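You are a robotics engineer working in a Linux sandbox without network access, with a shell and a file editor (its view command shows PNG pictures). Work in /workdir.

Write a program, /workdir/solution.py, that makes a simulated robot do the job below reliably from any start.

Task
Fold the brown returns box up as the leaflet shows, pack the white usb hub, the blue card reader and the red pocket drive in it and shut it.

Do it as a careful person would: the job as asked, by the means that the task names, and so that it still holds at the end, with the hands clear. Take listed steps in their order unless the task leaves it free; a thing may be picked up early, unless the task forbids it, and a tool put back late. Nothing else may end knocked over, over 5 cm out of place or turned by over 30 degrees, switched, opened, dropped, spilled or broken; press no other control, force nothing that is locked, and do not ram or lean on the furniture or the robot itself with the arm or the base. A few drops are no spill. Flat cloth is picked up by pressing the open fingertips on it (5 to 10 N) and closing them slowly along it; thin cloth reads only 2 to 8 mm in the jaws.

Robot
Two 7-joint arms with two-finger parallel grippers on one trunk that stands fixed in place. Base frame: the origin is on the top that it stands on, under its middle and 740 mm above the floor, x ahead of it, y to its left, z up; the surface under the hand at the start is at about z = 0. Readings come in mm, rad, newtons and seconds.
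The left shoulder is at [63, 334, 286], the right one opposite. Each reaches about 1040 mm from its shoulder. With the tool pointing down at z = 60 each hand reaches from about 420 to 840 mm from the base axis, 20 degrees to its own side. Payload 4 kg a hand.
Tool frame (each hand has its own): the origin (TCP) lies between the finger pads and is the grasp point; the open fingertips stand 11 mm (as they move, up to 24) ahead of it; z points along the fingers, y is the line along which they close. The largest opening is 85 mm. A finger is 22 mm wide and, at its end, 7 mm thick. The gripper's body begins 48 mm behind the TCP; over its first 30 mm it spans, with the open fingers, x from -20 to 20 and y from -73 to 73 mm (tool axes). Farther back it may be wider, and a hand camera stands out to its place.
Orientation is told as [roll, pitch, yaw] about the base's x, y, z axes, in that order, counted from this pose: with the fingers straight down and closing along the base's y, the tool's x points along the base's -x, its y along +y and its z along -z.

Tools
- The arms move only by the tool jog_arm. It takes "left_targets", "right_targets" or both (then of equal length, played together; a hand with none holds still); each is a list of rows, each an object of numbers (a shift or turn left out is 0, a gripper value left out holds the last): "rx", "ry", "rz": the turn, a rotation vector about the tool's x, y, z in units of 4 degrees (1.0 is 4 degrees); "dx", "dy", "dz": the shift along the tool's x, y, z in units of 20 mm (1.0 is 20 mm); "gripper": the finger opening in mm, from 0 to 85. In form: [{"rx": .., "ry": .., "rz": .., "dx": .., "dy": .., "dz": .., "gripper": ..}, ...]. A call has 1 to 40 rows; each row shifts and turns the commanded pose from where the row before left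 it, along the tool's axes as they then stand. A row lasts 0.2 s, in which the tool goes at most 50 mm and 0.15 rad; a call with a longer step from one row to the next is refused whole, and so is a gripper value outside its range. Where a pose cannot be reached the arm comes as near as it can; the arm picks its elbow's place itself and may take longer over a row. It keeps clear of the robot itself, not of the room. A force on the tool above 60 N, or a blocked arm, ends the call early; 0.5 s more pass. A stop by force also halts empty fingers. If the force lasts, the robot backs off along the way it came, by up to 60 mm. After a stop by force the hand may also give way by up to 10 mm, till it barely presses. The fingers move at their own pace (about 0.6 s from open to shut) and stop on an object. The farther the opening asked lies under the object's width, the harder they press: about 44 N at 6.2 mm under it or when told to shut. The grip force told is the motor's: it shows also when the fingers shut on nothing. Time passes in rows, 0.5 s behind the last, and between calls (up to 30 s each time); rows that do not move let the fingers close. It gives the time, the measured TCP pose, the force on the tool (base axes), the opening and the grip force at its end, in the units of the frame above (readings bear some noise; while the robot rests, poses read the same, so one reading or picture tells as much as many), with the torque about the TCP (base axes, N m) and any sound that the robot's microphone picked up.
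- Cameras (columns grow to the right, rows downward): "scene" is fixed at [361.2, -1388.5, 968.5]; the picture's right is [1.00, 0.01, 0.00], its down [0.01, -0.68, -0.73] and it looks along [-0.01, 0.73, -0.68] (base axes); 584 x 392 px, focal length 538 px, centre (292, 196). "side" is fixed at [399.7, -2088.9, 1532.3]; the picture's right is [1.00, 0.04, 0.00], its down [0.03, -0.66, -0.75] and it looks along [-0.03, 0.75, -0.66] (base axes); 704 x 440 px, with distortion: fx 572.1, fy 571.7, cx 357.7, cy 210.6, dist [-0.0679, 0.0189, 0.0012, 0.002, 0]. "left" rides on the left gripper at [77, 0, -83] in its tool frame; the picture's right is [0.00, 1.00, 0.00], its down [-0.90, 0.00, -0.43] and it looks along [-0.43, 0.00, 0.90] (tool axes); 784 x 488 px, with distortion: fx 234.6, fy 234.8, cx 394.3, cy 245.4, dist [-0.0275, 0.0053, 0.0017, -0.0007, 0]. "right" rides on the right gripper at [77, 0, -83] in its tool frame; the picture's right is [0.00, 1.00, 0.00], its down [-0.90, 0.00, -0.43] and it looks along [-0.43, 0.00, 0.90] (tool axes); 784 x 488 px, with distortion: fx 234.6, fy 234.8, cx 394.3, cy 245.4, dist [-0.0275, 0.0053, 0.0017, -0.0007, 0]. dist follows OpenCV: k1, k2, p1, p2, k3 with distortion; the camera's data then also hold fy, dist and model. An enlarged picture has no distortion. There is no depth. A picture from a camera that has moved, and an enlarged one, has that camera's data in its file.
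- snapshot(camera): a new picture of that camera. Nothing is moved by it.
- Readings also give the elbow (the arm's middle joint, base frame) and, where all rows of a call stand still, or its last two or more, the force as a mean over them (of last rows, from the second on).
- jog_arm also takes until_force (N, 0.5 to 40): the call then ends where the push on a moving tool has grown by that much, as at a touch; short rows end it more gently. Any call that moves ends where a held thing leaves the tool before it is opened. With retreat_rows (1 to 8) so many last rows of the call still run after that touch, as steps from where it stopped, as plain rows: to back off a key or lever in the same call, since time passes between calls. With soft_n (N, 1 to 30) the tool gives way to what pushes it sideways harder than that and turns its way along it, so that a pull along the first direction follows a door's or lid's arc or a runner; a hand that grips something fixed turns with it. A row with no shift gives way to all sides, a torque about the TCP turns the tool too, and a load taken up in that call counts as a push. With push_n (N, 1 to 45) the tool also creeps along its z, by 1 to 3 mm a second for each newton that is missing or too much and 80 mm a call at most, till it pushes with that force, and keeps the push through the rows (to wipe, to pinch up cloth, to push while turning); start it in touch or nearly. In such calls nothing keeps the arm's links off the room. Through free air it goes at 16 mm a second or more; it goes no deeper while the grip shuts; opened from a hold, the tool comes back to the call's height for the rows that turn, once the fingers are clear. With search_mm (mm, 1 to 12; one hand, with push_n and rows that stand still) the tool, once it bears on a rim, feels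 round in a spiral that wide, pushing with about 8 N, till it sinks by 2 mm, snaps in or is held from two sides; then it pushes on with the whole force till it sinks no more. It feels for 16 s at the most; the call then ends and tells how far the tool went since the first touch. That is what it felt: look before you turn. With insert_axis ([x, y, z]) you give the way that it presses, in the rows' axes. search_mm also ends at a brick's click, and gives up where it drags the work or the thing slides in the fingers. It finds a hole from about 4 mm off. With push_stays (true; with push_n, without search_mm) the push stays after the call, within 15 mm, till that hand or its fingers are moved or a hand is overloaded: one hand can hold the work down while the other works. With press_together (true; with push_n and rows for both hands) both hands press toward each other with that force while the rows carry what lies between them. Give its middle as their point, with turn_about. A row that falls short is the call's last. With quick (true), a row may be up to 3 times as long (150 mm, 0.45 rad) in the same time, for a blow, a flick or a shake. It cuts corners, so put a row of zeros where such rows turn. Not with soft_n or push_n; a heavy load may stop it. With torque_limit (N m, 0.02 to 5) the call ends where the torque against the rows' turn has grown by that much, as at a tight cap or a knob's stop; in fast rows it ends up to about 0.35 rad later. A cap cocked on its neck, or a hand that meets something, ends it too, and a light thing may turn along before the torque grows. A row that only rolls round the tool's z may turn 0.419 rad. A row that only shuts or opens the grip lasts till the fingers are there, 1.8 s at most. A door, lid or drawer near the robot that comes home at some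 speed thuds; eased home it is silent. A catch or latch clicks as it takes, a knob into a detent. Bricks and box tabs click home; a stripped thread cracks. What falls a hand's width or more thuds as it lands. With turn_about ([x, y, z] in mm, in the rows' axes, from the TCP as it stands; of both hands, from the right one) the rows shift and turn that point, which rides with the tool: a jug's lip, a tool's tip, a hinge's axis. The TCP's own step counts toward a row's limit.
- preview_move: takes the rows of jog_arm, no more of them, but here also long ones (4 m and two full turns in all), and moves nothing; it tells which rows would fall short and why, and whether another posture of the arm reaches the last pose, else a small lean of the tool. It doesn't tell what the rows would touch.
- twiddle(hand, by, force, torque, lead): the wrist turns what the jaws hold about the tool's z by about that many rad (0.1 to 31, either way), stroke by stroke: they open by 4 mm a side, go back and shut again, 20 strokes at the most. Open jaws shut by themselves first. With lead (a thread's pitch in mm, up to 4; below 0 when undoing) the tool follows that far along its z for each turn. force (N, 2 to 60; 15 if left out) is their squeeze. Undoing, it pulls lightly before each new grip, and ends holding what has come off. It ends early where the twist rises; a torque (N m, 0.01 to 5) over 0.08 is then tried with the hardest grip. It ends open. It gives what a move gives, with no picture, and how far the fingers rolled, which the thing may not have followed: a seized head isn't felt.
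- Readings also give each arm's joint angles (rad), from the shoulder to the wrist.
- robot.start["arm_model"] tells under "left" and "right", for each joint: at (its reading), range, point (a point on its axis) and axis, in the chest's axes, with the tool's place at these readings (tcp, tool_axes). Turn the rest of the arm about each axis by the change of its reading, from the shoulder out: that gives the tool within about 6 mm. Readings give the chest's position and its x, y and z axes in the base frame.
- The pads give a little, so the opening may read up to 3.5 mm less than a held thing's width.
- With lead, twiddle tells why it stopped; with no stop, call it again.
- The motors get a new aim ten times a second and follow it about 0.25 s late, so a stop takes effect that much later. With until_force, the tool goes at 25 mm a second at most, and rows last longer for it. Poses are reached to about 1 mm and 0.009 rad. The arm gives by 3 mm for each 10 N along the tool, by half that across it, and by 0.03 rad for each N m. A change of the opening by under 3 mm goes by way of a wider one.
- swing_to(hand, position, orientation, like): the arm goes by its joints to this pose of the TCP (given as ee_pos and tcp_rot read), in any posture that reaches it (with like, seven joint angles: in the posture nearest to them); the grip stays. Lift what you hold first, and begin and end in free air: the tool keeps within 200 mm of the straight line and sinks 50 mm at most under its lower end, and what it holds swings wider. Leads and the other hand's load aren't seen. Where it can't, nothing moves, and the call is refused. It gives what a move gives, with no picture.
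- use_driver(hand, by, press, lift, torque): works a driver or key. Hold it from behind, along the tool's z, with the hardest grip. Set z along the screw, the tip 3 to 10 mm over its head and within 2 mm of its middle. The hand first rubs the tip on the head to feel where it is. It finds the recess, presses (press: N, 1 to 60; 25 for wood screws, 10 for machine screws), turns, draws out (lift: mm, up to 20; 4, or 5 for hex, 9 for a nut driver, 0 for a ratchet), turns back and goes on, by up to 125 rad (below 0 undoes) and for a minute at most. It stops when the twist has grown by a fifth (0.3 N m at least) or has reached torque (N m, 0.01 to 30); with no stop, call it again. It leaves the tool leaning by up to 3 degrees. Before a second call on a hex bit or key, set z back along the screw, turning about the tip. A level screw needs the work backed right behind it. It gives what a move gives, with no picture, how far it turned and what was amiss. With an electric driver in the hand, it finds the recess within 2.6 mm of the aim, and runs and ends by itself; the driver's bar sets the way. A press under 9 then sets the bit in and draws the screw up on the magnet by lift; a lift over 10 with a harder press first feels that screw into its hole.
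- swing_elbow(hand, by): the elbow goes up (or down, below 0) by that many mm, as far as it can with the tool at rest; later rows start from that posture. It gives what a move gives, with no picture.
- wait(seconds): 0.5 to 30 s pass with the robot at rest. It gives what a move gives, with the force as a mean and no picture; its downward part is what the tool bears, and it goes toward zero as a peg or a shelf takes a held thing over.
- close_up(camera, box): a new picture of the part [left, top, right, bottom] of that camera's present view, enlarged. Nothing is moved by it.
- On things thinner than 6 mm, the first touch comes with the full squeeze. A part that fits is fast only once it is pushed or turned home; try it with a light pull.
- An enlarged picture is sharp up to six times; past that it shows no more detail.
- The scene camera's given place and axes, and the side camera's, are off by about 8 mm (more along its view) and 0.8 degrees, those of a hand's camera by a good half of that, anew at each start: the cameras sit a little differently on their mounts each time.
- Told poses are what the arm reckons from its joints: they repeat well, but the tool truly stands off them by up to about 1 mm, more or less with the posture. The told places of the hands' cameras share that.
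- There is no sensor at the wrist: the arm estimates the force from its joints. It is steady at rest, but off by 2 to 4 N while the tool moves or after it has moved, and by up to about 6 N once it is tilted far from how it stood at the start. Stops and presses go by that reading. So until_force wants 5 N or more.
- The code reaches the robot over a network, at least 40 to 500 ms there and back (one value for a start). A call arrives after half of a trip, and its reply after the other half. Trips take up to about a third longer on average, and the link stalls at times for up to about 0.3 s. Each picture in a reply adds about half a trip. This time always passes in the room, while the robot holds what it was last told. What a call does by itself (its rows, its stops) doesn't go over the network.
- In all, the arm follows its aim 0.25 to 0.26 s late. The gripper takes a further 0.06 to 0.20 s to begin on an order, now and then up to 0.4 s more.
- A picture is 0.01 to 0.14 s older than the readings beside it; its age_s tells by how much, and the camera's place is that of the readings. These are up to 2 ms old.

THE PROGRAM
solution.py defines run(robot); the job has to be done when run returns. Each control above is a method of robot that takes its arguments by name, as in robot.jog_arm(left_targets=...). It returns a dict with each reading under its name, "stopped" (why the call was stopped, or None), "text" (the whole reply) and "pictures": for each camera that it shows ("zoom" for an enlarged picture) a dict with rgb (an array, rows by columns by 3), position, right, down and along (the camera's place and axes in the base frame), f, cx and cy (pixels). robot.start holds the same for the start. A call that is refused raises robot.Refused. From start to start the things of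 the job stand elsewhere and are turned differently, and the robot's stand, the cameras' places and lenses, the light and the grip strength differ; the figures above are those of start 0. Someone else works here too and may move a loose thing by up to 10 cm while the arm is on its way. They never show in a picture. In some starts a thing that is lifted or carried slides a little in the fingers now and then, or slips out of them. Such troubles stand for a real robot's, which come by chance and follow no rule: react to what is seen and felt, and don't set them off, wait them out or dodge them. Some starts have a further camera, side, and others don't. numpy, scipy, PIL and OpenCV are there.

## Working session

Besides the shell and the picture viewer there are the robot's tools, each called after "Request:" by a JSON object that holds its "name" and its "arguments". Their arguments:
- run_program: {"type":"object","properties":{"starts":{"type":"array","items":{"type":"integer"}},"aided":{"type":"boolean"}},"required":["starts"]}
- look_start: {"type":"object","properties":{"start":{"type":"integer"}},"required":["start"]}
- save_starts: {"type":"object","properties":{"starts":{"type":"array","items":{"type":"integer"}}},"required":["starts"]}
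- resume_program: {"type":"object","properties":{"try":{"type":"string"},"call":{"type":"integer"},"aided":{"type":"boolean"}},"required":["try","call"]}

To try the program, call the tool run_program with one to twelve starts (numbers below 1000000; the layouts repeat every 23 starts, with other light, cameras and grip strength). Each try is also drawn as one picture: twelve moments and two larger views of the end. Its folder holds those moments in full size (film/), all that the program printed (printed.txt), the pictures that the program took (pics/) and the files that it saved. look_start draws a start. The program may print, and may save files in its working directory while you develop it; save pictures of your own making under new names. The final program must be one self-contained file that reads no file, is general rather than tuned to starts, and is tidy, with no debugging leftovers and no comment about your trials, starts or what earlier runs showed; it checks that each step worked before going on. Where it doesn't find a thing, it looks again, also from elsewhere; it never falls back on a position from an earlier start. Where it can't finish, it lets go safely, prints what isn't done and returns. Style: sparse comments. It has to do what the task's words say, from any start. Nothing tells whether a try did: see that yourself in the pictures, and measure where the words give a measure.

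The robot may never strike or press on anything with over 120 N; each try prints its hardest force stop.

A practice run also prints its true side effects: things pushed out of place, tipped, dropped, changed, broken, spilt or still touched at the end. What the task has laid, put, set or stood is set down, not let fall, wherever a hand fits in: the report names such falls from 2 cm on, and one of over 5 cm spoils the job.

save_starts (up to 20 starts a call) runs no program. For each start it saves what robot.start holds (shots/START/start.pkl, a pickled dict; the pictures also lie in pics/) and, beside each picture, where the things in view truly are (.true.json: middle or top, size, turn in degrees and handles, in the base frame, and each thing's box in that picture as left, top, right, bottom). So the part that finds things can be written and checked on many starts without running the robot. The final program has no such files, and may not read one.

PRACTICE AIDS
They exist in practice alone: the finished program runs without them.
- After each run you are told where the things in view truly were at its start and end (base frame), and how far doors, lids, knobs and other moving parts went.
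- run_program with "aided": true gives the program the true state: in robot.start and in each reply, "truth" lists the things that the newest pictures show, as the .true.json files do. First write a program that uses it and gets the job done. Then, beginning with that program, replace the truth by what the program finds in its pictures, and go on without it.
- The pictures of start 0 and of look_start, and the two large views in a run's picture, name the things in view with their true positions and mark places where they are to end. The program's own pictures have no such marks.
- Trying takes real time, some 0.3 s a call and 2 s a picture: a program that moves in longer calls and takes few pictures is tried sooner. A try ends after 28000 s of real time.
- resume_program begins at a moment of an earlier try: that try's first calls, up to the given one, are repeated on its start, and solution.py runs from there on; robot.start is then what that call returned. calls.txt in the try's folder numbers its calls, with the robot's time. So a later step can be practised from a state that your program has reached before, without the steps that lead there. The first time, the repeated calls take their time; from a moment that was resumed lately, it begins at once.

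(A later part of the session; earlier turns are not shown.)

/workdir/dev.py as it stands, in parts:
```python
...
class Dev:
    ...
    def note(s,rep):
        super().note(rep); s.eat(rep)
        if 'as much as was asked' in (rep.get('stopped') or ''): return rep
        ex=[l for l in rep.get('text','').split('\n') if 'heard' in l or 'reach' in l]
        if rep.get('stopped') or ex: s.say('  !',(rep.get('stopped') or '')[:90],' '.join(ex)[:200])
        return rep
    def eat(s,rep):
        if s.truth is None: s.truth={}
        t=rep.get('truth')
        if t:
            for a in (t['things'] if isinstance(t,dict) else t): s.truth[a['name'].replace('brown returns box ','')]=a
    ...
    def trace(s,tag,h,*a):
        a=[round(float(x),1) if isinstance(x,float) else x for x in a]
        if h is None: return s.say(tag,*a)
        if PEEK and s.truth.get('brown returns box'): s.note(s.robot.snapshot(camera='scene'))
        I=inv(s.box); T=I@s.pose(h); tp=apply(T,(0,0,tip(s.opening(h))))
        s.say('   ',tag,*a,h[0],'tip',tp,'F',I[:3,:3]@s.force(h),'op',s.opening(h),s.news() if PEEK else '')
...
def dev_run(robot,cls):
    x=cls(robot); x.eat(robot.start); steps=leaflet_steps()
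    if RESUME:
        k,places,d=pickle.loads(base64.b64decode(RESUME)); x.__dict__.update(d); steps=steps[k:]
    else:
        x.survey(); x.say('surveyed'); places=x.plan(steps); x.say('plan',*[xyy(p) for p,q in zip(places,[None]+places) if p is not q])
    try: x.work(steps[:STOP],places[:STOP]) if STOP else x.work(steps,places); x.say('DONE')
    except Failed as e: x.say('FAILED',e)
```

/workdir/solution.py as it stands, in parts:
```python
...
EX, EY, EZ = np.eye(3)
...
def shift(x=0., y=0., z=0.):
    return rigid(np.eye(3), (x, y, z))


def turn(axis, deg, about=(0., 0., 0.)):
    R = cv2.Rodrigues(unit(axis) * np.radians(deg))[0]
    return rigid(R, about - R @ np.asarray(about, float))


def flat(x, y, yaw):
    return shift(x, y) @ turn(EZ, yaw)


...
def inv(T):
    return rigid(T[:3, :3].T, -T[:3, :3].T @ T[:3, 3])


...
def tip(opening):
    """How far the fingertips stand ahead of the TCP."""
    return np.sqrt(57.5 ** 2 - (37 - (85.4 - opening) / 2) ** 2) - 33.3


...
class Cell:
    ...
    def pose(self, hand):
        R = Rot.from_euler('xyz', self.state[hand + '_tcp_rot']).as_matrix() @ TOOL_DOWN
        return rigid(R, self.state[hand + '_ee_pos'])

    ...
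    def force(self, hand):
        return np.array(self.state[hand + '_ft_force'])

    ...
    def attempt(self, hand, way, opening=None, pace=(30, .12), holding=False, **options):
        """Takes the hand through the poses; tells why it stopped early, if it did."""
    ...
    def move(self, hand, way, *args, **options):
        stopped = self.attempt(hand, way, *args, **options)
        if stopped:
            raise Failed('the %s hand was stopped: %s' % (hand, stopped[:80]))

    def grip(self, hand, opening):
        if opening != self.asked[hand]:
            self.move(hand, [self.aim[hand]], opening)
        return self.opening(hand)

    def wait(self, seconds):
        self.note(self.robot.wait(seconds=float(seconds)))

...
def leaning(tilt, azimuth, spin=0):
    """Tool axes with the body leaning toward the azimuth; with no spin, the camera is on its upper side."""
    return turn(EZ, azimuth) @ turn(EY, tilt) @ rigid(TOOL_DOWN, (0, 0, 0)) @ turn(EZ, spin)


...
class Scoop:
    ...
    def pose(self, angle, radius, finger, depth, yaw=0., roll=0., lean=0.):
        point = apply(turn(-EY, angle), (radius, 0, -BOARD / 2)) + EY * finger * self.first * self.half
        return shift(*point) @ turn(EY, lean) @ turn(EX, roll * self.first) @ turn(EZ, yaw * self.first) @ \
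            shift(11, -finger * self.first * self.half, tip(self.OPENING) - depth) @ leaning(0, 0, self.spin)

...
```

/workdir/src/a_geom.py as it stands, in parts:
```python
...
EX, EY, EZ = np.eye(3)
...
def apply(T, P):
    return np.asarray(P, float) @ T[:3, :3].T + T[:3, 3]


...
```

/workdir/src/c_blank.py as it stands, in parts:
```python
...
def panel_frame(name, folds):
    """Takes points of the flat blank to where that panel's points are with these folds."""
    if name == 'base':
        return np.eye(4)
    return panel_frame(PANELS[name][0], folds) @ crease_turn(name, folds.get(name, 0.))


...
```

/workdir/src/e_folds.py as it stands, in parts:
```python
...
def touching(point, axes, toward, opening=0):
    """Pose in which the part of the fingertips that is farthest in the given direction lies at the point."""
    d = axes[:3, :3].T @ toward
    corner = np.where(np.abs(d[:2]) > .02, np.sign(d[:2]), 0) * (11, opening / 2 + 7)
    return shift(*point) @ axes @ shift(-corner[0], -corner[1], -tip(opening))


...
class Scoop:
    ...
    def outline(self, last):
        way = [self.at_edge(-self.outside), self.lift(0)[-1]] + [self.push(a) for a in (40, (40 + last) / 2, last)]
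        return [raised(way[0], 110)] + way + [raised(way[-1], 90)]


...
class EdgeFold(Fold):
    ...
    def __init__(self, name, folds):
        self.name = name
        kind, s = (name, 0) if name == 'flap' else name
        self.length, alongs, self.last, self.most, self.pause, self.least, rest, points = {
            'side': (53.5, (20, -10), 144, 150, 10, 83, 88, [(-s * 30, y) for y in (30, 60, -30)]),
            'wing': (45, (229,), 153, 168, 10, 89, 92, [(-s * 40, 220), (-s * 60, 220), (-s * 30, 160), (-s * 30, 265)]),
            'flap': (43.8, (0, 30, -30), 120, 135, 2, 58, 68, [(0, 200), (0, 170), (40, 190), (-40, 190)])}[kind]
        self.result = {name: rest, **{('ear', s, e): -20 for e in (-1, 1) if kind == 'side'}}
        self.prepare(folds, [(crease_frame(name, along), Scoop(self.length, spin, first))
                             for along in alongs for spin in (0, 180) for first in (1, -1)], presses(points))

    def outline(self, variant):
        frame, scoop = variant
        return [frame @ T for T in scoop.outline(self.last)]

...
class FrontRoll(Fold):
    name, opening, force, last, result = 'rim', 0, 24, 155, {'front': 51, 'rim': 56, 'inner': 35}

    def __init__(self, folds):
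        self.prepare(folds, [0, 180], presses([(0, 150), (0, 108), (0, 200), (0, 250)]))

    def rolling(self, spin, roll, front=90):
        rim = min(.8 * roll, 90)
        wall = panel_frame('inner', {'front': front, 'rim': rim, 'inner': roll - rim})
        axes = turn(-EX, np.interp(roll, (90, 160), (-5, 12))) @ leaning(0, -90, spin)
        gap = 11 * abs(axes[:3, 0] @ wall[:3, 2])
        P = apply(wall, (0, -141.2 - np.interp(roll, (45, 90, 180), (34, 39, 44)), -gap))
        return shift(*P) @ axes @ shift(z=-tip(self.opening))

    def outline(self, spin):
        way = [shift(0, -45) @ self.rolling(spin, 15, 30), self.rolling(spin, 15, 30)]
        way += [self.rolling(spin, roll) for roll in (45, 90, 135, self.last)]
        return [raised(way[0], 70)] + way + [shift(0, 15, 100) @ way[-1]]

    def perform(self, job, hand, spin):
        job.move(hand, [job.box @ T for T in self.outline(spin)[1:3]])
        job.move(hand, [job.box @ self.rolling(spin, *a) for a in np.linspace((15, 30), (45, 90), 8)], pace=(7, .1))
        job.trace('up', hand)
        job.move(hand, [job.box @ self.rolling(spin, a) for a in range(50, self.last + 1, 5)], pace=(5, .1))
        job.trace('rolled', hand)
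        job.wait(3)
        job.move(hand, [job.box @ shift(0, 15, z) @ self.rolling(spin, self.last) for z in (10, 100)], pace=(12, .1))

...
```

```bash
cd /workdir && for r in 041 042 043; do echo == $r; grep -n -A40 -E "up box|cracked" runs/${r}_start22/printed.txt | cut -c1-170 | tail -48; done
```

```text
== 041
55:#155 t503 cracked box [409.0, -466.0, 2.0] 36.0 0 side+=92 side-=91 ear+-=72 ear--=85 ear++=85 ear-+=84 wing+=1 lid=2 flap=1 wing-=1
56-#156 t511  r tip [  0.3 -70.6  90.7] lag [0.2 0.8 0.4] F [-0.8  0.4 -0.9] op 40.0
57:#157 t511 up box [409.0, -466.0, 2.0] 36.0 0 side+=92 side-=91 ear+-=72 ear--=85 ear++=85 ear-+=84 wing+=1 lid=2 flap=1 wing-=1
58-#160 t516 rest box [409.0, -466.0, 2.0] 36.0 0 side+=92 side-=91 ear+-=72 ear--=85 ear++=85 ear-+=84 wing+=1 lid=2 flap=1 wing-=1
59-team 40 right 0 hold [  0.  200.   26.9] [  0.   0. -10.]
60-#171 t544  box [410.0, -469.0, 2.0] 36.0 0 side+=92 side-=91 ear+-=72 back=-1 ear--=85 ear++=85 ear-+=84 wing+=1 lid=1 flap=1 wing-=1
61-#173 t551  r tip [ -0.  -59.1  90.6] lag [0.  0.6 0.6] F [0.1 0.1 0.2] op 0.0
62:#174 t551 up box [410.0, -470.0, 2.0] 36.0 0 side+=92 side-=91 ear+-=72 back=-1 ear--=85 ear++=85 ear-+=84 wing+=1 lid=1 flap=1 wing-=1
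63-#175 t554  r tip [  0.8 -38.5  70.9] lag [0.2 1.3 0.1] F [-0.1 -0.3 -0.1] op 0.0
64-#176 t554 75 box [410.0, -470.0, 2.0] 36.0 0 side+=92 side-=91 ear+-=72 back=-1 ear--=85 ear++=85 ear-+=84 wing+=1 lid=1 flap=1 wing-=1
65-#177 t556  r tip [  0.7 -33.5  49.3] lag [ 0.1  0.8 -0. ] F [0.3 0.1 0.7] op 0.0
66-#178 t556 105 box [410.0, -470.0, 2.0] 36.0 0 side+=92 side-=91 ear+-=72 back=-1 ear--=85 ear++=85 ear-+=84 wing+=1 lid=1 flap=1 wing-=1
67-#179 t558  r tip [  0.5 -37.6  31.5] lag [-0.   1.1  0.4] F [-0.  -0.7  1.1] op 0.0
68-#180 t558 135 box [410.0, -470.0, 2.0] 36.0 0 side+=92 side-=91 ear+-=72 back=-1 ear--=85 ear++=85 ear-+=84 wing+=1 lid=1 flap=1 wing-=1
69-#181 t560  r tip [  0.5 -51.7  15.8] lag [0.  0.3 0.1] F [0.5 0.2 0.1] op 0.0
70-#182 t560 165 box [410.0, -470.0, 2.0] 36.0 0 side+=92 side-=91 ear+-=72 back=-1 ear--=85 ear++=85 ear-+=84 wing+=1 lid=1 flap=1 wing-=1
71-#183 t562  r tip [  0.7 -61.6  10.6] lag [0.2 0.2 0.1] F [-1.3 -0.4 -0.4] op 0.0
72-#184 t562 180 box [410.0, -470.0, 2.0] 36.0 0 side+=92 side-=91 ear+-=72 back=-1 ear--=85 ear++=85 ear-+=84 wing+=1 lid=1 flap=1 wing-=1
73-#185 t564  r tip [  0.8 -64.3  11.1] lag [0.3 0.5 0.6] F [-0.3 -0.1  0.1] op 0.0
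74-#186 t564 0 box [410.0, -470.0, 2.0] 36.0 0 side+=92 side-=91 ear+-=72 back=-1 ear--=85 ear++=85 ear-+=84 wing+=1 lid=1 flap=1 wing-=1
75-#187 t565  r tip [  0.4 -67.3  10.6] lag [-0.1  0.5  0.1] F [0.9 0.4 0.2] op 0.0
76-#188 t565 1 box [410.0, -470.0, 2.0] 36.0 0 side+=92 side-=91 ear+-=72 back=-1 ear--=85 ear++=85 ear-+=84 wing+=1 lid=1 flap=1 wing-=1
77-#189 t567  r tip [  1.  -70.6  10.3] lag [ 0.5  0.2 -0.2] F [-0.5  0.6 -0.4] op 0.0
78-#190 t567 2 box [410.0, -470.0, 2.0] 36.0 0 side+=92 side-=91 ear+-=72 back=-1 ear--=85 ear++=85 ear-+=84 wing+=1 lid=1 flap=1 wing-=1
79-#191 t568  r tip [  0.7 -73.7  11.3] lag [0.2 0.1 0.8] F [ 0.4  0.8 -1.7] op 0.0
80-#192 t568 3 box [410.0, -470.0, 2.0] 36.0 0 side+=92 side-=91 ear+-=72 back=-1 ear--=85 ear++=85 ear-+=84 wing+=1 lid=1 flap=1 wing-=1
81-#193 t570  r tip [  0.6 -76.8  10.7] lag [0.1 0.1 0.2] F [ 0.5  0.3 -0.9] op 0.0
82-#194 t570 4 box [410.0, -470.0, 2.0] 36.0 0 side+=92 side-=91 ear+-=72 back=-1 ear--=85 ear++=85 ear-+=84 wing+=1 lid=1 flap=1 wing-=1
83-#195 t571  r tip [  0.4 -79.2  11. ] lag [-0.1  0.6  0.5] F [0.5 0.2 0.3] op 0.0
84-#196 t571 5 box [410.0, -470.0, 2.0] 36.0 0 side+=92 side-=91 ear+-=72 back=-1 ear--=85 ear++=85 ear-+=84 wing+=1 lid=1 flap=1 wing-=1
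85-#198 t573 off box [410.0, -470.0, 2.0] 36.0 0 side+=92 side-=91 ear+-=72 back=-1 ear--=85 ear++=85 ear-+=84 wing+=1 lid=1 flap=1 wing-=1
86-#200 t575 free box [410.0, -470.0, 2.0] 36.0 0 side+=92 side-=91 ear+-=72 back=-1 ear--=85 ear++=85 ear-+=84 wing+=1 lid=1 flap=1 wing-=1
== 042
7:#18 t495 cracked box [437.0, -500.0, 2.0] 35.0 0 side+=90 inner=14 rim=16 front=8
8-#19 t503  r tip [ -0.7 -70.7  91.4] lag [-0.7  0.7  1.1] F [-0.7 -2.2  2.2] op 40.0
9:#20 t503 up box [437.0, -500.0, 2.0] 35.0 0 side-=89 ear--=89 side+=80 ear+-=88 inner=9 rim=33 front=85
10-#23 t509 rest box [437.0, -500.0, 2.0] 35.0 0 ear--=86 ear+-=76 inner=1 rim=18 front=41
11-team 40 right 0 hold [  0.  250.   26.9] [  0.   0. -10.]
12-#32 t534 pre l tip [ -0.1 248.8   2.7] lag [-0.4 -0.9  6.9] F [0.6 5.4 8.1] op 0.0
13-#33 t536 held l tip [ -0.6 247.    2.6] lag [0. 0. 0.] F [ 3.5 12.8 29.4] op 0.0
14-#34 t536  box [436.0, -500.0, 2.0] 35.0 0 
15-#36 t543  r tip [ -0.1 -59.5  89.8] lag [-0.1  0.2 -0.2] F [-0.1 -0.4  0.4] op 0.0
16:#37 t543 up box [436.0, -501.0, 2.0] 35.0 0 ear+-=72 inner=-0 rim=14 front=31
17-#38 t545  r tip [  0.3 -39.3  70.7] lag [-0.2  0.5 -0.1] F [-0.4 -1.4  1.2] op 0.0
18-#39 t545 75 box [436.0, -501.0, 2.0] 35.0 0 
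19-#40 t548  r tip [  0.1 -33.9  49.7] lag [-0.4  0.5  0.4] F [-0.5 -0.9 -0.8] op 0.0
20-#41 t548 105 box [436.0, -501.0, 2.0] 35.0 0 
21-#42 t550  r tip [  0.4 -38.2  31.2] lag [-0.2  0.4  0.1] F [ 0.5 -1.2  0.8] op 0.0
22-#43 t550 135 box [436.0, -501.0, 2.0] 35.0 0 
23-#44 t552  r tip [  0.9 -51.4  15.2] lag [ 0.2  0.5 -0.5] F [-0.3  1.   0.3] op 0.0
24-#45 t552 165 box [436.0, -501.0, 2.0] 35.0 0 
25-#46 t554  r tip [  0.6 -61.8  10.6] lag [-0.1 -0.1  0.1] F [0.4 0.9 0.1] op 0.0
26-#47 t554 180 box [436.0, -501.0, 2.0] 35.0 0 
27-#48 t556  r tip [  0.8 -64.4  10.8] lag [0.1 0.3 0.3] F [-0.2  1.1 -0.2] op 0.0
28-#49 t556 0 box [436.0, -501.0, 2.0] 35.0 0 
29-#50 t557  r tip [  0.4 -67.6  10.2] lag [-0.2  0.1 -0.3] F [-0.7  1.  -1.1] op 0.0
30-#51 t557 1 box [436.0, -501.0, 2.0] 35.0 0 
31-#52 t559  r tip [  0.5 -70.3  10.7] lag [-0.2  0.4  0.2] F [ 0.3  1.3 -1.4] op 0.0
32-#53 t559 2 box [436.0, -501.0, 2.0] 35.0 0 
33-#54 t560  r tip [  0.4 -73.9  10.9] lag [-0.3 -0.2  0.4] F [ 0.6  1.9 -2. ] op 0.0
34-#55 t560 3 box [436.0, -501.0, 2.0] 35.0 0 
35-#56 t562  r tip [ -0.1 -76.9  10.2] lag [-0.8 -0.2 -0.3] F [ 0.   0.4 -0.2] op 0.0
36-#57 t562 4 box [436.0, -501.0, 2.0] 35.0 0 
37-#58 t563  r tip [  0.1 -79.5  10. ] lag [-0.6  0.1 -0.5] F [ 0.1 -0.4  0.8] op 0.0
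38-#59 t563 5 box [436.0, -501.0, 2.0] 35.0 0 
39-#61 t565 off box [436.0, -501.0, 2.0] 35.0 0 
40-#63 t568 free box [436.0, -501.0, 2.0] 35.0 0 
== 043
6:#14 t538 up box [436.0, -500.0, 12.0] 35.0 7 back=7 inner=9 rim=37 ear--=94 ear+-=95 front=91
7-#15 t541  r tip [ -0.3 -42.7  73.1] lag [ 0.4 -1.3  2.3] F [-0.2 -2.7  2.9] op 0.0
8-#16 t541 75 box [436.0, -501.0, 2.0] 35.0 0 inner=12 side+=84 rim=58 ear--=102 ear+-=97
9-#17 t543  r tip [  0.4 -36.3  53. ] lag [ 0.5 -1.2  3.7] F [-1.3 -2.   8.1] op 0.0
10-#18 t543 105 box [436.0, -501.0, 2.0] 35.0 0 side+=89 rim=84 ear--=96 ear+-=96
11-#19 t545  r tip [  0.5 -37.9  33.6] lag [0.5 1.5 2.5] F [-0.8  0.1  6.7] op 0.0
12-#20 t545 135 box [436.0, -501.0, 2.0] 35.0 0 inner=30 side+=90 rim=98 ear--=92 ear+-=90
13-#21 t548  r tip [  0.1 -49.5  16.6] lag [0.2 2.8 1. ] F [0.  3.4 4.3] op 0.0
14-#22 t548 165 box [437.0, -502.0, 2.0] 35.0 0 inner=59 ear--=90
15-#23 t550  r tip [  0.2 -52.4  15.9] lag [0.5 8.3 5.5] F [-1.5 15.2 17.7] op 0.0
16-#24 t550 180 box [439.0, -505.0, 2.0] 35.0 0 
17-#25 t551  r tip [  0.5 -52.   16. ] lag [0.7 8.1 5.6] F [-1.2 15.4 16. ] op 0.0
18-#26 t551 0 box [440.0, -507.0, 2.0] 35.0 0 inner=63 front=89
19-#27 t553  r tip [  0.9 -50.1  15.9] lag [ 0.8 10.9  5.5] F [-0.8 19.  17.4] op 0.0
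20-#28 t553 1 box [440.0, -507.0, 2.0] 35.0 0 rim=97
21-#29 t554  r tip [  1.  -51.7  15.9] lag [ 1.  12.2  5.5] F [-0.8 21.4 18.4] op 0.0
22-#30 t554 2 box [441.0, -508.0, 2.0] 35.0 0 
23-#32 t556 off box [441.0, -508.0, 2.0] 35.0 0 inner=55 rim=94
24-#34 t558 free box [441.0, -508.0, 2.0] 35.0 0 inner=35 rim=56 ear--=88 ear+-=87 front=52
```

```bash
cd /workdir && python3 - <<'E'
s=open('m').read()
s=s.replace("open('solution.py','w')","    if 'exp' in a: src+=open('e1.py').read()\nopen('solution.py','w')")
open('m','w').write(s)
s=open('dev.py').read()
s=s.replace("x.__dict__.update(d); steps=steps[k:]\n","x.__dict__.update(d); steps=steps[k:]; x.eat(robot.start)\n        if 'exp' in globals(): return exp(x,steps,places)\n")
open('dev.py','w').write(s)
E
cat > e1.py <<'E'
def exp(x,steps,places):
    h='right'; x.asked[h]=0; x.box=flat(401,-532,41); B=x.box; x.trace('start',h)
    T=inv(B)@x.pose(h); print(T[:3,0])
    spin=0 if T[0,0]<0 else 180
    sg=1 if spin==0 else -1
    at=lambda lean,z: B@shift(0,-78.5,z)@turn(EY,sg*lean)@leaning(0,0,spin)@shift(z=-tip(9))
    x.grip(h,8); x.trace('light',h)
    x.move(h,[at(l,13+l*.25) for l in range(5,41,5)],pace=(8,.05)); x.trace('leaned',h)
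    x.note(x.robot.snapshot(camera='side'))
    for z in (19,16,13,10,7,4,1):
        print(x.attempt(h,[at(40,z)],pace=(1.5,.05))); x.trace(z,h)
        if x.force(h)[2]>35 or x.clicks: break
    x.note(x.robot.snapshot(camera='side'))
    x.move(h,[at(40,22)],pace=(3,.05)); x.trace('up',h)
    x.grip(h,28); x.trace('open',h)
    x.move(h,[x.aim[h]@shift(z=-90)]); x.trace('free',h); x.wait(5); x.trace('later',h)
E
./m truth peek exp 56 305
```

```text
runs/056_start0
```

Request:
{"name": "resume_program", "arguments": {"try": "runs/056_start0", "call": 327, "aided": true}}

```text
start 0: the program ran to its end; ended at 834 s after 29 calls; force stops 0; side effects: ret box lid is still touched; picture: runs/057_start0/film.png
truly, at the start (base frame, mm): brown returns box middle [245.0, -365.0, 2.0], turned 54.0 degrees; white usb hub middle [523.0, -701.0, 9.0], turned -44.0 degrees; brown returns box inside top [243.0, -364.0, 3.0], turned 54.0 degrees; blue card reader middle [529.0, -495.0, 9.0], turned 25.0 degrees; red pocket drive middle [661.0, -484.0, 8.0], turned 167.0 degrees; box leaflet middle [486.0, -160.0, 133.0], turned -48.0 degrees; brown returns box inner wall middle [381.0, -462.0, 2.0], turned to -0.0 degrees (shut 90.0, open 0.0); brown returns box wall top middle [357.0, -445.0, 2.0], turned to -0.0 degrees (shut 90.0, open 0.0); brown returns box front wall middle [333.0, -428.0, 2.0], turned to -0.0 degrees (shut 90.0, open 0.0); brown returns box right back ear middle [229.0, -202.0, 2.0], turned to 0.0 degrees (shut 90.0, open 0.0); brown returns box right side middle [317.0, -264.0, 2.0], turned to 0.0 degrees (shut 90.0, open 0.0); brown returns box right front ear middle [404.0, -327.0, 2.0], turned to -0.0 degrees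 (shut 90.0, open 0.0); brown returns box left front ear middle [260.0, -527.0, 2.0], turned to -0.0 degrees (shut 90.0, open 0.0); brown returns box right lid wing middle [136.0, -148.0, 2.0], turned to 0.0 degrees (shut 90.0, open 0.0); brown returns box back wall middle [157.0, -301.0, 2.0], turned to -0.0 degrees (shut 90.0, open 0.0); brown returns box left side middle [173.0, -465.0, 2.0], turned to 0.0 degrees (shut 90.0, open 0.0)
truly, at the end (base frame, mm): brown returns box middle [397.0, -539.0, 2.0], turned 39.0 degrees; white usb hub middle [244.0, 101.0, 9.0], turned 135.0 degrees; brown returns box inside top [396.0, -538.0, 3.0], turned 39.0 degrees; blue card reader middle [188.0, -23.0, 9.0], turned -45.0 degrees; red pocket drive middle [649.0, -730.0, 8.0], turned 135.0 degrees; brown returns box lid middle [264.0, -375.0, 1.0], turned to 0.1 degrees (shut 90.0, open 0.0); brown returns box left front ear middle [394.0, -645.0, 30.0], turned to 85.5 degrees (shut 90.0, open 0.0); brown returns box inner wall middle [454.0, -610.0, 60.0], turned to 70.9 degrees (shut 90.0, open 0.0); brown returns box back wall middle [329.0, -455.0, 2.0], turned to -0.1 degrees (shut 90.0, open 0.0); brown returns box wall top middle [469.0, -628.0, 47.0], turned to 34.3 degrees (shut 90.0, open 0.0); brown returns box front wall middle [459.0, -616.0, 22.0], turned to 51.7 degrees (shut 90.0, open 0.0); brown returns box left lid wing middle [175.0, -443.0, 2.0], turned to 0.3 degrees (shut 90.0, open 0.0); brown returns box lid flap middle [203.0, -298.0, 2.0], turned to 0.1 degrees (shut 90.0, open 0.0); brown returns box left side middle [320.0, -601.0, 28.0], turned to 85.8 degrees (shut 90.0, open 0.0); brown returns box right lid wing middle [350.0, -302.0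, 2.0], turned to 0.2 degrees (shut 90.0, open 0.0); brown returns box left back ear middle [292.0, -520.0, 30.0], turned to 84.8 degrees (shut 90.0, open 0.0)
truly, parts that move: brown returns box inner wall turns from 90 (shut) to 0 (open) degrees: -0 at the start, -0.2 to 120.5 on the way, 70.9 at the end; brown returns box wall top turns from 90 (shut) to 0 (open) degrees: -0 at the start, -0 to 61 on the way, 34.3 at the end; brown returns box front wall turns from 90 (shut) to 0 (open) degrees: -0 at the start, -0 to 91 on the way, 51.7 at the end; brown returns box right back ear turns from 90 (shut) to 0 (open) degrees: 0 at the start, -20.7 to 145.3 on the way, 84.9 at the end; brown returns box right side turns from 90 (shut) to 0 (open) degrees: 0 at the start, 0 to 143.7 on the way, 87.9 at the end; brown returns box right front ear turns from 90 (shut) to 0 (open) degrees: -0 at the start, -20.8 to 145.7 on the way, 89.6 at the end; brown returns box left front ear turns from 90 (shut) to 0 (open) degrees: -0 at the start, -19.9 to 145 on the way, 85.5 at the end; brown returns box right lid wing turns from 90 (shut) to 0 (open) degrees: 0 at the start, 0 to 0.2 on the way, 0.2 at the end
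#1 t799 r1007     start r tip [ -0.  -78.6  12.1] F [-1.8 -2.  -2.1] op 9.1 true (401 -532 41.0) inner=120 rim=60 front=90 ear++=85 side+=88 ear+-=90 ear--=90 back=-2 side-=86 lid=4 ear-+=85
[ 1. -0.  0.]
#3 t802 r1012     light r tip [  0.1 -78.6  12.5] F [-0.7  1.6 -0.5] op 9.6 true (401 -532 41.0) 
#5 t807 r1023     leaned r tip [  0.2 -78.8  23.6] F [ 2.   0.3 -2.2] op 10.4 true (399 -536 40.0) side-=88
None
#8 t809 r1030     19 r tip [  0.3 -79.4  19.8] F [ 1.6 -2.6 -1.5] op 9.9 true (399 -536 40.0) 
None
#10 t811 r1033     16 r tip [  0.4 -79.7  17.3] F [ 1.4 -3.4 -0.5] op 9.6 true (399 -536 40.0) 
None
#12 t813 r1038     13 r tip [  0.3 -79.9  14.6] F [ 0.8 -4.3 -0.8] op 9.6 true (399 -536 40.0) back=-1 lid=1
None
#14 t815 r1042     10 r tip [  0.1 -80.   13.1] F [ 2.2 -4.5  1.5] op 9.6 true (399 -536 40.0) 
None
#16 t816 r1046     7 r tip [  0.1 -79.9  13.1] F [ 1.2 -2.9  7.5] op 9.6 true (399 -536 40.0) 
None
#18 t818 r1049     4 r tip [  0.2 -79.8  10.9] F [ 0.6 -2.5 11. ] op 9.6 true (399 -536 40.0) 
None
#20 t820 r1053     1 r tip [ -0.1 -80.   10.2] F [ 0.1 -2.  15.9] op 9.6 true (399 -536 40.0) 
#23 t823 r1060     up r tip [ -0.3 -78.8  21.8] F [ 0.4 -0.8 -3.4] op 10.4 true (399 -536 40.0) back=-3 lid=5
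#25 t825 r1063     open r tip [ -0.3 -77.   22.6] F [-0.2  3.4 -1.4] op 27.5 true (399 -536 40.0) inner=114 rim=51 back=1 lid=2
#27 t827 r1067     free r tip [-58.7 -78.9  92.6] F [ 0.   0.9 -2. ] op 27.5 true (397 -539 39.0) inner=71 rim=34 front=52 ear--=86 side-=86 lid=0
#29 t834 r1076     later r tip [-58.3 -78.6  92.3] F [-0.4  0.9 -1.5] op 27.5 true (397 -539 39.0)
```

```bash
cd /workdir && ls runs/057_start0/pics | tr '\n' ' '; python3 - <<'E'
from PIL import Image
import glob
f=sorted(glob.glob('/workdir/runs/057_start0/pics/*scene.png')); print(f)
ims=[Image.open(f[i]).crop((220,170,400,330)).resize((630,560),Image.LANCZOS) for i in (1,3,10)]
W=Image.new('RGB',(1890,560))
for i,m in enumerate(ims): W.paste(m,(630*i,0))
W.save('/workdir/v/a.png')
E
```

```text
373_scene.json 373_scene.png 374_scene.json 374_scene.png 376_scene.json 376_scene.png 378_scene.json 378_scene.png 379_side.json 379_side.png 381_scene.json 381_scene.png 383_scene.json 383_scene.png 385_scene.json 385_scene.png 387_scene.json 387_scene.png 389_scene.json 389_scene.png 391_scene.json 391_scene.png 393_scene.json 393_scene.png 394_side.json 394_side.png 396_scene.json 396_scene.png 398_scene.json 398_scene.png 400_scene.json 400_scene.png 402_scene.json 402_scene.png ['/workdir/runs/057_start0/pics/373_scene.png', '/workdir/runs/057_start0/pics/374_scene.png', '/workdir/runs/057_start0/pics/376_scene.png', '/workdir/runs/057_start0/pics/378_scene.png', '/workdir/runs/057_start0/pics/381_scene.png', '/workdir/runs/057_start0/pics/383_scene.png', '/workdir/runs/057_start0/pics/385_scene.png', '/workdir/runs/057_start0/pics/387_scene.png', '/workdir/runs/057_start0/pics/389_scene.png', '/workdir/runs/057_start0/pics/391_scene.png', '/workdir/runs/057_start0/pics/393_scene.png', '/workdir/runs/057_start0/pics/396_scene.png',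 '/workdir/runs/057_start0/pics/398_scene.png', '/workdir/runs/057_start0/pics/400_scene.png', '/workdir/runs/057_start0/pics/402_scene.png']
```

View /workdir/v/a.png

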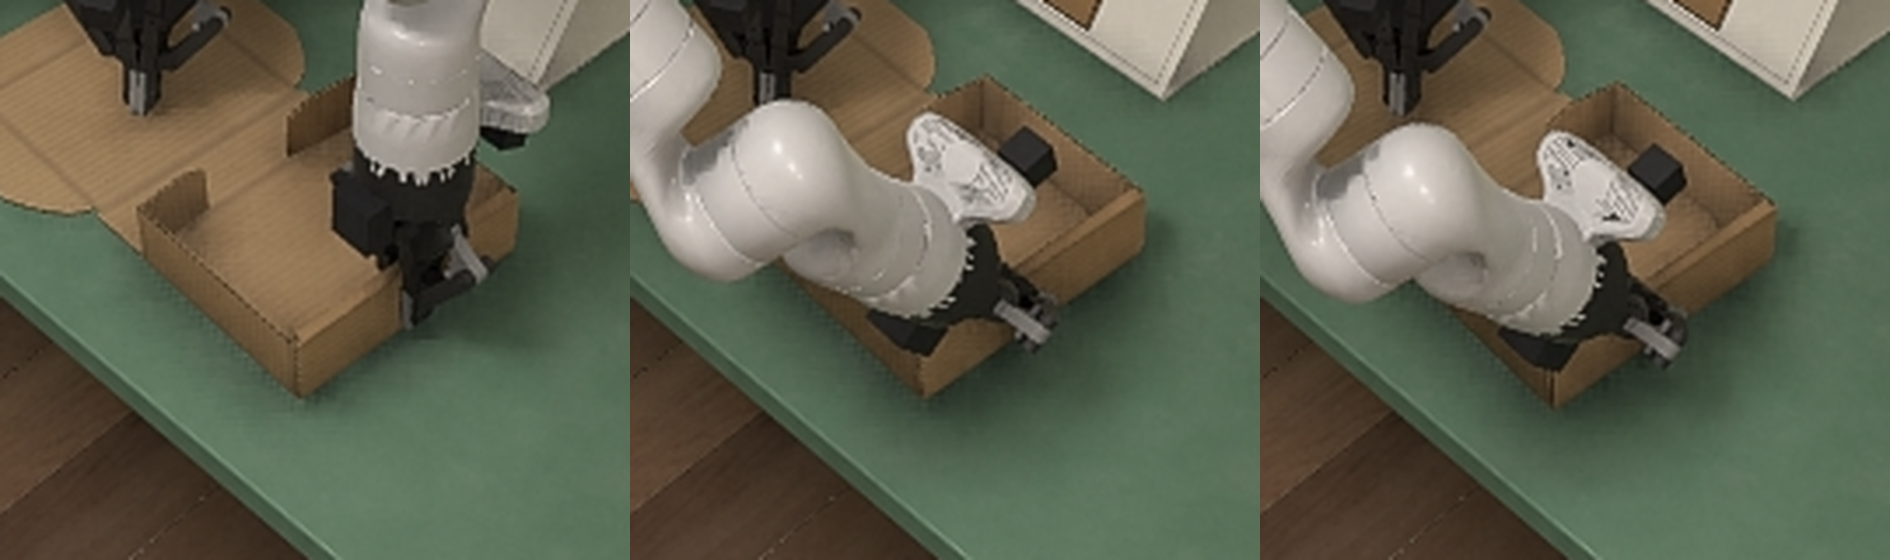

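```bash
cd /workdir && cat > e1.py <<'E'
def exp(x,steps,places):
    f=steps[0]; h='right'; spin=180; x.asked.update(left=0,right=0); x.box=B=flat(400,-531,41)
    def at(roll,d,front=90):
        rim=.85*roll
        wall=panel_frame('inner',{'front':front,'rim':rim,'inner':roll-rim})
        axes=turn(-EX,np.interp(roll,(50,110),(-5,24)))@leaning(0,-90,spin)
        return B@touching(apply(wall,(0,-141.2-d,0)),axes,wall[:3,2])
    x.move(h,[B@T for T in f.outline(spin)[1:3]])
    x.move(h,[B@f.rolling(spin,*a) for a in np.linspace((15,30),(28,90),8)],pace=(7,.1)); x.trace('up',h)
    x.move(h,[at(28,10)],pace=(5,.1)); x.trace('slid',h)
    off=np.zeros(3)
    for roll in (45,60,75,90,100,110,110):
        want=at(roll,10)
        x.move(h,[shift(*off)@want],pace=(2,.04)); x.trace(roll,h,(inv(B)@want@shift(z=tip(0)))[:3,3])
        off=x.aim[h][:3,3]-x.pose(h)[:3,3]
        if np.linalg.norm(x.force(h))>35: break
    x.wait(6); x.trace('held',h)
    x.move(h,[B@f.rolling(spin,a) for a in range(115,156,5)],pace=(4,.1)); x.trace('rolled',h)
    x.wait(3)
    x.move(h,[B@shift(0,15,z)@f.rolling(spin,155) for z in (10,100)],pace=(12,.1)); x.trace('free',h); x.wait(5); x.trace('rest',h)
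E
./m truth peek exp 56 282
```

```text
runs/056_start0
```

Request:
{"name": "resume_program", "arguments": {"try": "runs/056_start0", "call": 293, "aided": true}}

```text
start 0: the program ran to its end; ended at 771 s after 28 calls; force stops 0; side effects: ret box lid is still touched; picture: runs/058_start0/film.png
truly, at the start (base frame, mm): brown returns box middle [245.0, -365.0, 2.0], turned 54.0 degrees; white usb hub middle [523.0, -701.0, 9.0], turned -44.0 degrees; brown returns box inside top [243.0, -364.0, 3.0], turned 54.0 degrees; blue card reader middle [529.0, -495.0, 9.0], turned 25.0 degrees; red pocket drive middle [661.0, -484.0, 8.0], turned 167.0 degrees; box leaflet middle [486.0, -160.0, 133.0], turned -48.0 degrees; brown returns box inner wall middle [381.0, -462.0, 2.0], turned to -0.0 degrees (shut 90.0, open 0.0); brown returns box wall top middle [357.0, -445.0, 2.0], turned to -0.0 degrees (shut 90.0, open 0.0); brown returns box front wall middle [333.0, -428.0, 2.0], turned to -0.0 degrees (shut 90.0, open 0.0); brown returns box right back ear middle [229.0, -202.0, 2.0], turned to 0.0 degrees (shut 90.0, open 0.0); brown returns box right side middle [317.0, -264.0, 2.0], turned to 0.0 degrees (shut 90.0, open 0.0); brown returns box right front ear middle [404.0, -327.0, 2.0], turned to -0.0 degrees (shut 90.0, open 0.0); brown returns box left front ear middle [260.0, -527.0, 2.0], turned to -0.0 degrees (shut 90.0, open 0.0); brown returns box right lid wing middle [136.0, -148.0, 2.0], turned to 0.0 degrees (shut 90.0, open 0.0); brown returns box back wall middle [157.0, -301.0, 2.0], turned to -0.0 degrees (shut 90.0, open 0.0); brown returns box left side middle [173.0, -465.0, 2.0], turned to 0.0 degrees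 (shut 90.0, open 0.0)
truly, at the end (base frame, mm): brown returns box middle [401.0, -532.0, 2.0], turned 41.0 degrees; white usb hub middle [244.0, 101.0, 9.0], turned 135.0 degrees; brown returns box inside top [400.0, -531.0, 3.0], turned 41.0 degrees; blue card reader middle [188.0, -23.0, 9.0], turned -45.0 degrees; red pocket drive middle [649.0, -730.0, 8.0], turned 135.0 degrees; brown returns box lid middle [263.0, -372.0, 1.0], turned to 0.0 degrees (shut 90.0, open 0.0); brown returns box back wall middle [330.0, -450.0, 2.0], turned to -0.0 degrees (shut 90.0, open 0.0); brown returns box inner wall middle [461.0, -602.0, 68.0], turned to 27.8 degrees (shut 90.0, open 0.0); brown returns box left lid wing middle [176.0, -443.0, 2.0], turned to 0.2 degrees (shut 90.0, open 0.0); brown returns box lid flap middle [199.0, -297.0, 2.0], turned to 0.1 degrees (shut 90.0, open 0.0); brown returns box right lid wing middle [346.0, -296.0, 2.0], turned to 0.2 degrees (shut 90.0, open 0.0); brown returns box wall top middle [474.0, -617.0, 47.0], turned to 57.1 degrees (shut 90.0, open 0.0); brown returns box left back ear middle [296.0, -516.0, 30.0], turned to 84.9 degrees (shut 90.0, open 0.0); brown returns box right back ear middle [401.0, -426.0, 30.0], turned to 85.0 degrees (shut 90.0, open 0.0); brown returns box front wall middle [465.0, -606.0, 23.0], turned to 52.7 degrees (shut 90.0, open 0.0); brown returns box left front ear middle [401.0, -638.0, 30.0], turned to 85.5 degrees (shut 90.0, open 0.0)
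truly, parts that move: brown returns box inner wall turns from 90 (shut) to 0 (open) degrees: -0 at the start, -0.2 to 52.5 on the way, 27.8 at the end; brown returns box wall top turns from 90 (shut) to 0 (open) degrees: -0 at the start, -0 to 97.6 on the way, 57.1 at the end; brown returns box front wall turns from 90 (shut) to 0 (open) degrees: -0 at the start, -0 to 91.8 on the way, 52.7 at the end; brown returns box right back ear turns from 90 (shut) to 0 (open) degrees: 0 at the start, -20.7 to 145.3 on the way, 85 at the end; brown returns box right side turns from 90 (shut) to 0 (open) degrees: 0 at the start, 0 to 143.7 on the way, 90.1 at the end; brown returns box right front ear turns from 90 (shut) to 0 (open) degrees: -0 at the start, -20.8 to 145.7 on the way, 89.6 at the end; brown returns box left front ear turns from 90 (shut) to 0 (open) degrees: -0 at the start, -19.9 to 145 on the way, 85.5 at the end; brown returns box right lid wing turns from 90 (shut) to 0 (open) degrees: 0 at the start, 0 to 0.2 on the way, 0.2 at the end
#3 t728 r659     up r tip [  0.1 -73.2  96. ] F [-1.  -1.2  0.2] op 0.0 true (400 -531 41.0) inner=3 rim=23 front=90 ear++=85 side+=85 ear+-=90 ear--=90 back=4 side-=84 ear-+=85
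#5 t730 r664     slid r tip [ -0.2 -86.6  69.3] F [ 0.2 -0.2  0.5] op 0.0 true (400 -531 41.0) back=-0
#7 t732 r667     45 [ -0.  -82.3  66.9] r tip [ -0.2 -85.   68.6] F [-0.  -2.9  2.1] op 0.0 true (400 -531 41.0) rim=27 ear+-=92 ear--=92
#9 t735 r671     60 [  0.  -79.4  65. ] r tip [ -0.  -81.1  67.1] F [-0.8 -4.7  5.3] op 0.0 true (400 -531 41.0) inner=6 rim=38 front=92 ear+-=106 ear--=103
#11 t737 r675     75 [ -0.  -77.1  62.9] r tip [  0.3 -77.7  64.5] F [-2.  -4.2  8.6] op 0.0 true (400 -531 41.0) rim=56
#13 t739 r679     90 [  0.  -75.6  60.3] r tip [  0.1 -76.   63.1] F [-1.2 -4.4 12.3] op 0.0 true (400 -531 41.0) inner=7 rim=67 ear+-=108 ear--=105
#15 t741 r682     100 [ -0.  -75.1  58.4] r tip [  0.2 -75.3  62.7] F [-1.8  0.8 21.6] op 0.0 true (400 -531 41.0) rim=71
#17 t743 r686     110 [ -0.  -75.   56.6] r tip [  0.2 -75.1  58.1] F [-2.3  2.5 26.4] op 0.0 true (400 -531 41.0) rim=91 side+=92 ear+-=105
#19 t745 r689     110 [ -0.  -75.   56.6] r tip [  0.2 -75.1  58. ] F [-2.4  2.6 29.7] op 0.0 true (400 -531 41.0) 
#21 t752 r697     held r tip [  0.3 -75.3  57.7] F [-2.1  2.3 29.4] op 0.0 true (400 -531 41.0) ear+-=103 ear--=103
#23 t756 r705     rolled r tip [  0.  -46.   21.1] F [-0.1  3.5  3.4] op 0.0 true (401 -532 41.0) inner=52 rim=98 front=89 ear+-=90 ear--=90 side-=90
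#26 t764 r714     free r tip [  0.  -32.7 120.5] F [ 1.   0.8 -1.4] op 0.0 true (401 -532 41.0) inner=28 rim=57 front=53 ear--=86
#28 t770 r720     rest r tip [ -0.1 -32.8 120. ] F [ 1.   0.7 -1.4] op 0.0 true (401 -532 41.0)
```

```bash
cd /workdir && python3 - <<'E'
s=open('src/e_folds.py').read()
def rep(a,b):
    global s
    assert s.count(a)==1,(a,s.count(a))
    s=s.replace(a,b)
rep('''    def outline(self, spin):
        way = [shift(0, -45) @ self.rolling(spin, 15, 30), self.rolling(spin, 15, 30)]
        way += [self.rolling(spin, roll) for roll in (45, 90, 135, self.last)]
''','''    def creasing(self, spin, roll):
        """Close to the two creases, where a push bends the outer one and spares the inner one."""
        wall = panel_frame('inner', {'front': 90, 'rim': .85 * roll, 'inner': .15 * roll})
        axes = turn(-EX, np.interp(roll, (50, 110), (-5, 24))) @ leaning(0, -90, spin)
        return touching(apply(wall, (0, -151.2, 0)), axes, wall[:3, 2])

    def outline(self, spin):
        way = [shift(0, -45) @ self.rolling(spin, 15, 30), self.rolling(spin, 15, 30)]
        way += [self.creasing(spin, 45), self.creasing(spin, 110), self.rolling(spin, self.last)]
''')
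rep('''np.linspace((15, 30), (45, 90), 8)], pace=(7, .1))
        job.trace('up', hand)
        job.move(hand, [job.box @ self.rolling(spin, a) for a in range(50, self.last + 1, 5)], pace=(5, .1))
''','''np.linspace((15, 30), (28, 90), 8)], pace=(7, .1))
        job.move(hand, [job.box @ self.creasing(spin, 28)], pace=(5, .1))
        for roll in (45, 60, 75, 90, 100, 110, 110):
            give = job.aim[hand][:3, 3] - job.pose(hand)[:3, 3]
            job.move(hand, [shift(*give) @ job.box @ self.creasing(spin, roll)], pace=(2, .04))
            if job.force(hand)[2] > 32:
                break
        job.trace('creased', hand)
        job.wait(6)
        job.move(hand, [job.box @ self.rolling(spin, a) for a in range(115, self.last + 1, 5)], pace=(4, .1))
''')
rep("{'front': 51, 'rim': 56, 'inner': 35}","{'front': 52, 'rim': 57, 'inner': 30}")
rep("'side': (53.5, (20, -10), 144, 150, 10, 83, 88,","'side': (53.5, (20, -10), 145, 150, 20, 82, 88,")
open('src/e_folds.py','w').write(s)
E
./m truth peek 56 282
```

```text
runs/056_start0
```

Request:
{"name": "resume_program", "arguments": {"try": "runs/056_start0", "call": 282, "aided": true}}

```text
start 0: the program ran to its end; ended at 1228 s after 235 calls; force stops 0; side effects: none; picture: runs/059_start0/film.png
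truly, at the start (base frame, mm): brown returns box middle [245.0, -365.0, 2.0], turned 54.0 degrees; white usb hub middle [523.0, -701.0, 9.0], turned -44.0 degrees; brown returns box inside top [243.0, -364.0, 3.0], turned 54.0 degrees; blue card reader middle [529.0, -495.0, 9.0], turned 25.0 degrees; red pocket drive middle [661.0, -484.0, 8.0], turned 167.0 degrees; box leaflet middle [486.0, -160.0, 133.0], turned -48.0 degrees; brown returns box inner wall middle [381.0, -462.0, 2.0], turned to -0.0 degrees (shut 90.0, open 0.0); brown returns box wall top middle [357.0, -445.0, 2.0], turned to -0.0 degrees (shut 90.0, open 0.0); brown returns box front wall middle [333.0, -428.0, 2.0], turned to -0.0 degrees (shut 90.0, open 0.0); brown returns box right back ear middle [229.0, -202.0, 2.0], turned to 0.0 degrees (shut 90.0, open 0.0); brown returns box right side middle [317.0, -264.0, 2.0], turned to 0.0 degrees (shut 90.0, open 0.0); brown returns box right front ear middle [404.0, -327.0, 2.0], turned to -0.0 degrees (shut 90.0, open 0.0); brown returns box left front ear middle [260.0, -527.0, 2.0], turned to -0.0 degrees (shut 90.0, open 0.0); brown returns box right lid wing middle [136.0, -148.0, 2.0], turned to 0.0 degrees (shut 90.0, open 0.0); brown returns box back wall middle [157.0, -301.0, 2.0], turned to -0.0 degrees (shut 90.0, open 0.0); brown returns box left side middle [173.0, -465.0, 2.0], turned to 0.0 degrees (shut 90.0, open 0.0)
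truly, at the end (base frame, mm): brown returns box middle [295.0, -314.0, 2.0], turned -158.0 degrees; white usb hub middle [244.0, 101.0, 9.0], turned 135.0 degrees; brown returns box inside top [296.0, -316.0, 3.0], turned -158.0 degrees; blue card reader middle [251.0, -326.0, 12.0], turned 22.0 degrees; red pocket drive middle [329.0, -294.0, 11.0], turned 22.0 degrees; brown returns box wall top middle [266.0, -242.0, 55.0], turned to 82.4 degrees (shut 90.0, open 0.0); brown returns box right side middle [206.0, -351.0, 28.0], turned to 88.9 degrees (shut 90.0, open 0.0); brown returns box right front ear middle [203.0, -267.0, 29.0], turned to 89.6 degrees (shut 90.0, open 0.0); brown returns box inner wall middle [267.0, -245.0, 29.0], turned to 96.7 degrees (shut 90.0, open 0.0); brown returns box front wall middle [265.0, -239.0, 28.0], turned to 89.5 degrees (shut 90.0, open 0.0); brown returns box right back ear middle [263.0, -414.0, 29.0], turned to 85.7 degrees (shut 90.0, open 0.0); brown returns box right lid wing middle [266.0, -484.0, 117.0], turned to 92.9 degrees (shut 90.0, open 0.0); brown returns box back wall middle [333.0, -408.0, 20.0], turned to 44.1 degrees (shut 90.0, open 0.0); brown returns box left front ear middle [329.0, -216.0, 29.0], turned to 89.6 degrees (shut 90.0, open 0.0); brown returns box lid middle [356.0, -464.0, 103.0], turned to 13.1 degrees (shut 90.0, open 0.0); brown returns box left back ear middle [388.0, -363.0, 29.0], turned to 85.6 degrees (shut 90.0, open 0.0)
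truly, parts that move: brown returns box inner wall turns from 90 (shut) to 0 (open) degrees: -0 at the start, -0.2 to 109.2 on the way, 96.7 at the end; brown returns box wall top turns from 90 (shut) to 0 (open) degrees: -0 at the start, -0 to 98.7 on the way, 82.4 at the end; brown returns box front wall turns from 90 (shut) to 0 (open) degrees: -0 at the start, -0 to 91.6 on the way, 89.5 at the end; brown returns box right back ear turns from 90 (shut) to 0 (open) degrees: 0 at the start, -20.7 to 145.3 on the way, 85.7 at the end; brown returns box right side turns from 90 (shut) to 0 (open) degrees: 0 at the start, 0 to 143.7 on the way, 88.9 at the end; brown returns box right front ear turns from 90 (shut) to 0 (open) degrees: -0 at the start, -20.8 to 145.7 on the way, 89.6 at the end; brown returns box left front ear turns from 90 (shut) to 0 (open) degrees: -0 at the start, -19.9 to 145 on the way, 89.6 at the end; brown returns box right lid wing turns from 90 (shut) to 0 (open) degrees: 0 at the start, 0 to 155.8 on the way, 92.9 at the end
  24.1] F [-2.6 -1.5  4.1] op 40.0 true (296 -323 -158.0) wing-=130
#137 t994 r995     angle 147.5 149 r tip [-72.5 228.4  17.9] F [-1.2 -2.8  3.4] op 40.0 true (296 -323 -158.0) wing-=145
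#139 t996 r998     angle 155.6 156.2 r tip [-70.1 228.5  13.8] F [-0.1 -1.9  3.3] op 40.0 true (296 -323 -158.0) wing-=153
#141 t1007 r1014     waited r tip [-70.  228.6  13.3] F [-0.2 -1.9  2.8] op 39.7 true (296 -323 -158.0) 
#148 t1022 r1029   look true (297 -319 -158.0) wing-=92
#148 t1022 r1029 == step 11 flap place (294 -321 -157.5)
#148 t1022 r1029 team 34.8 right 2 [ -0.  160.9  27.7] [ 0.   7.1 -7.1]
#152 t1031 r1039   look true (297 -319 -158.0) 
#159 t1043 r1054   look true (296 -318 -158.0) 
#164 t1051 r1065     edge 7.5 7.4 r tip [ -0.6 344.9   0.2] F [ 1.  10.9 -0.4] op 40.3 true (296 -318 -158.0) 
#167 t1061 r1080     angle 119.9 120 r tip [  0.4 284.5  26.8] F [0.8 3.7 0.3] op 40.8 true (296 -318 -158.0) flap=118
#169 t1065 r1085     waited r tip [  0.3 284.2  26.6] F [0.7 3.2 0.2] op 40.8 true (296 -318 -158.0) 
#176 t1081 r1102   look true (295 -315 -158.0) flap=67
#176 t1081 r1102 == step 12 back place (294 -321 -157.5)
#176 t1081 r1103 team 32.7 right 5 [  6.  -78.2  41.1] [ 4.2  0.  -9.1]
#181 t1096 r1116   look true (295 -315 -158.0) 
#186 t1102 r1122     clasp l tip [ 16.2 -78.6  19.1] F [-0.8  0.5  2.8] op 9.6 true (295 -315 -158.0) 
#188 t1102 r1126   look true (295 -315 -158.0) 
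#194 t1114 r1141     edge 7.9 4.7 r tip [ 47.4 299.1  -0.2] F [1.  8.  1.4] op 40.3 true (295 -312 -158.0) flap=95
#198 t1132 r1175     up r tip [ 45.1  23.  174.1] F [ 0.   0.9 -0.3] op 40.0 true (295 -315 -158.0) lid=29 flap=68
#206 t1163 r1204   look true (295 -314 -158.0) back=44 lid=13
#206 t1163 r1204 == step 13 lid place (294 -321 -157.5)
#206 t1163 r1204 transfer red pocket drive right [ 649. -730.] [ 328.9 -293.8]
#214 t1178 r1217     clasp r tip [-172.7  519.4    6.3] F [-0.  -1.2 -0.3] op 49.9 true (295 -314 -158.0) 
#218 t1191 r1232     down r tip [-38.1  -5.4   9.3] F [-0.2  0.3 -0.2] op 49.9 true (295 -314 -158.0) 
#221 t1194 r1236 transfer blue card reader left [188. -23.] [ 251.  -325.3]
#229 t1213 r1253     clasp l tip [ -10.6 -310.1    2.3] F [-2.  -0.1  3.6] op 41.9 true (295 -314 -158.0) 
#232 t1223 r1264     down l tip [45.3 -5.   5.2] F [-2.7 -0.2  5.8] op 41.9 true (295 -314 -158.0) 
#235 t1228 r1270 transfer white usb hub right [244. 101.] [ 313.7 -360.4]
Trouble: no free way for the left hand
#235 t1228 r1278 FAILED no free way for the left hand
```

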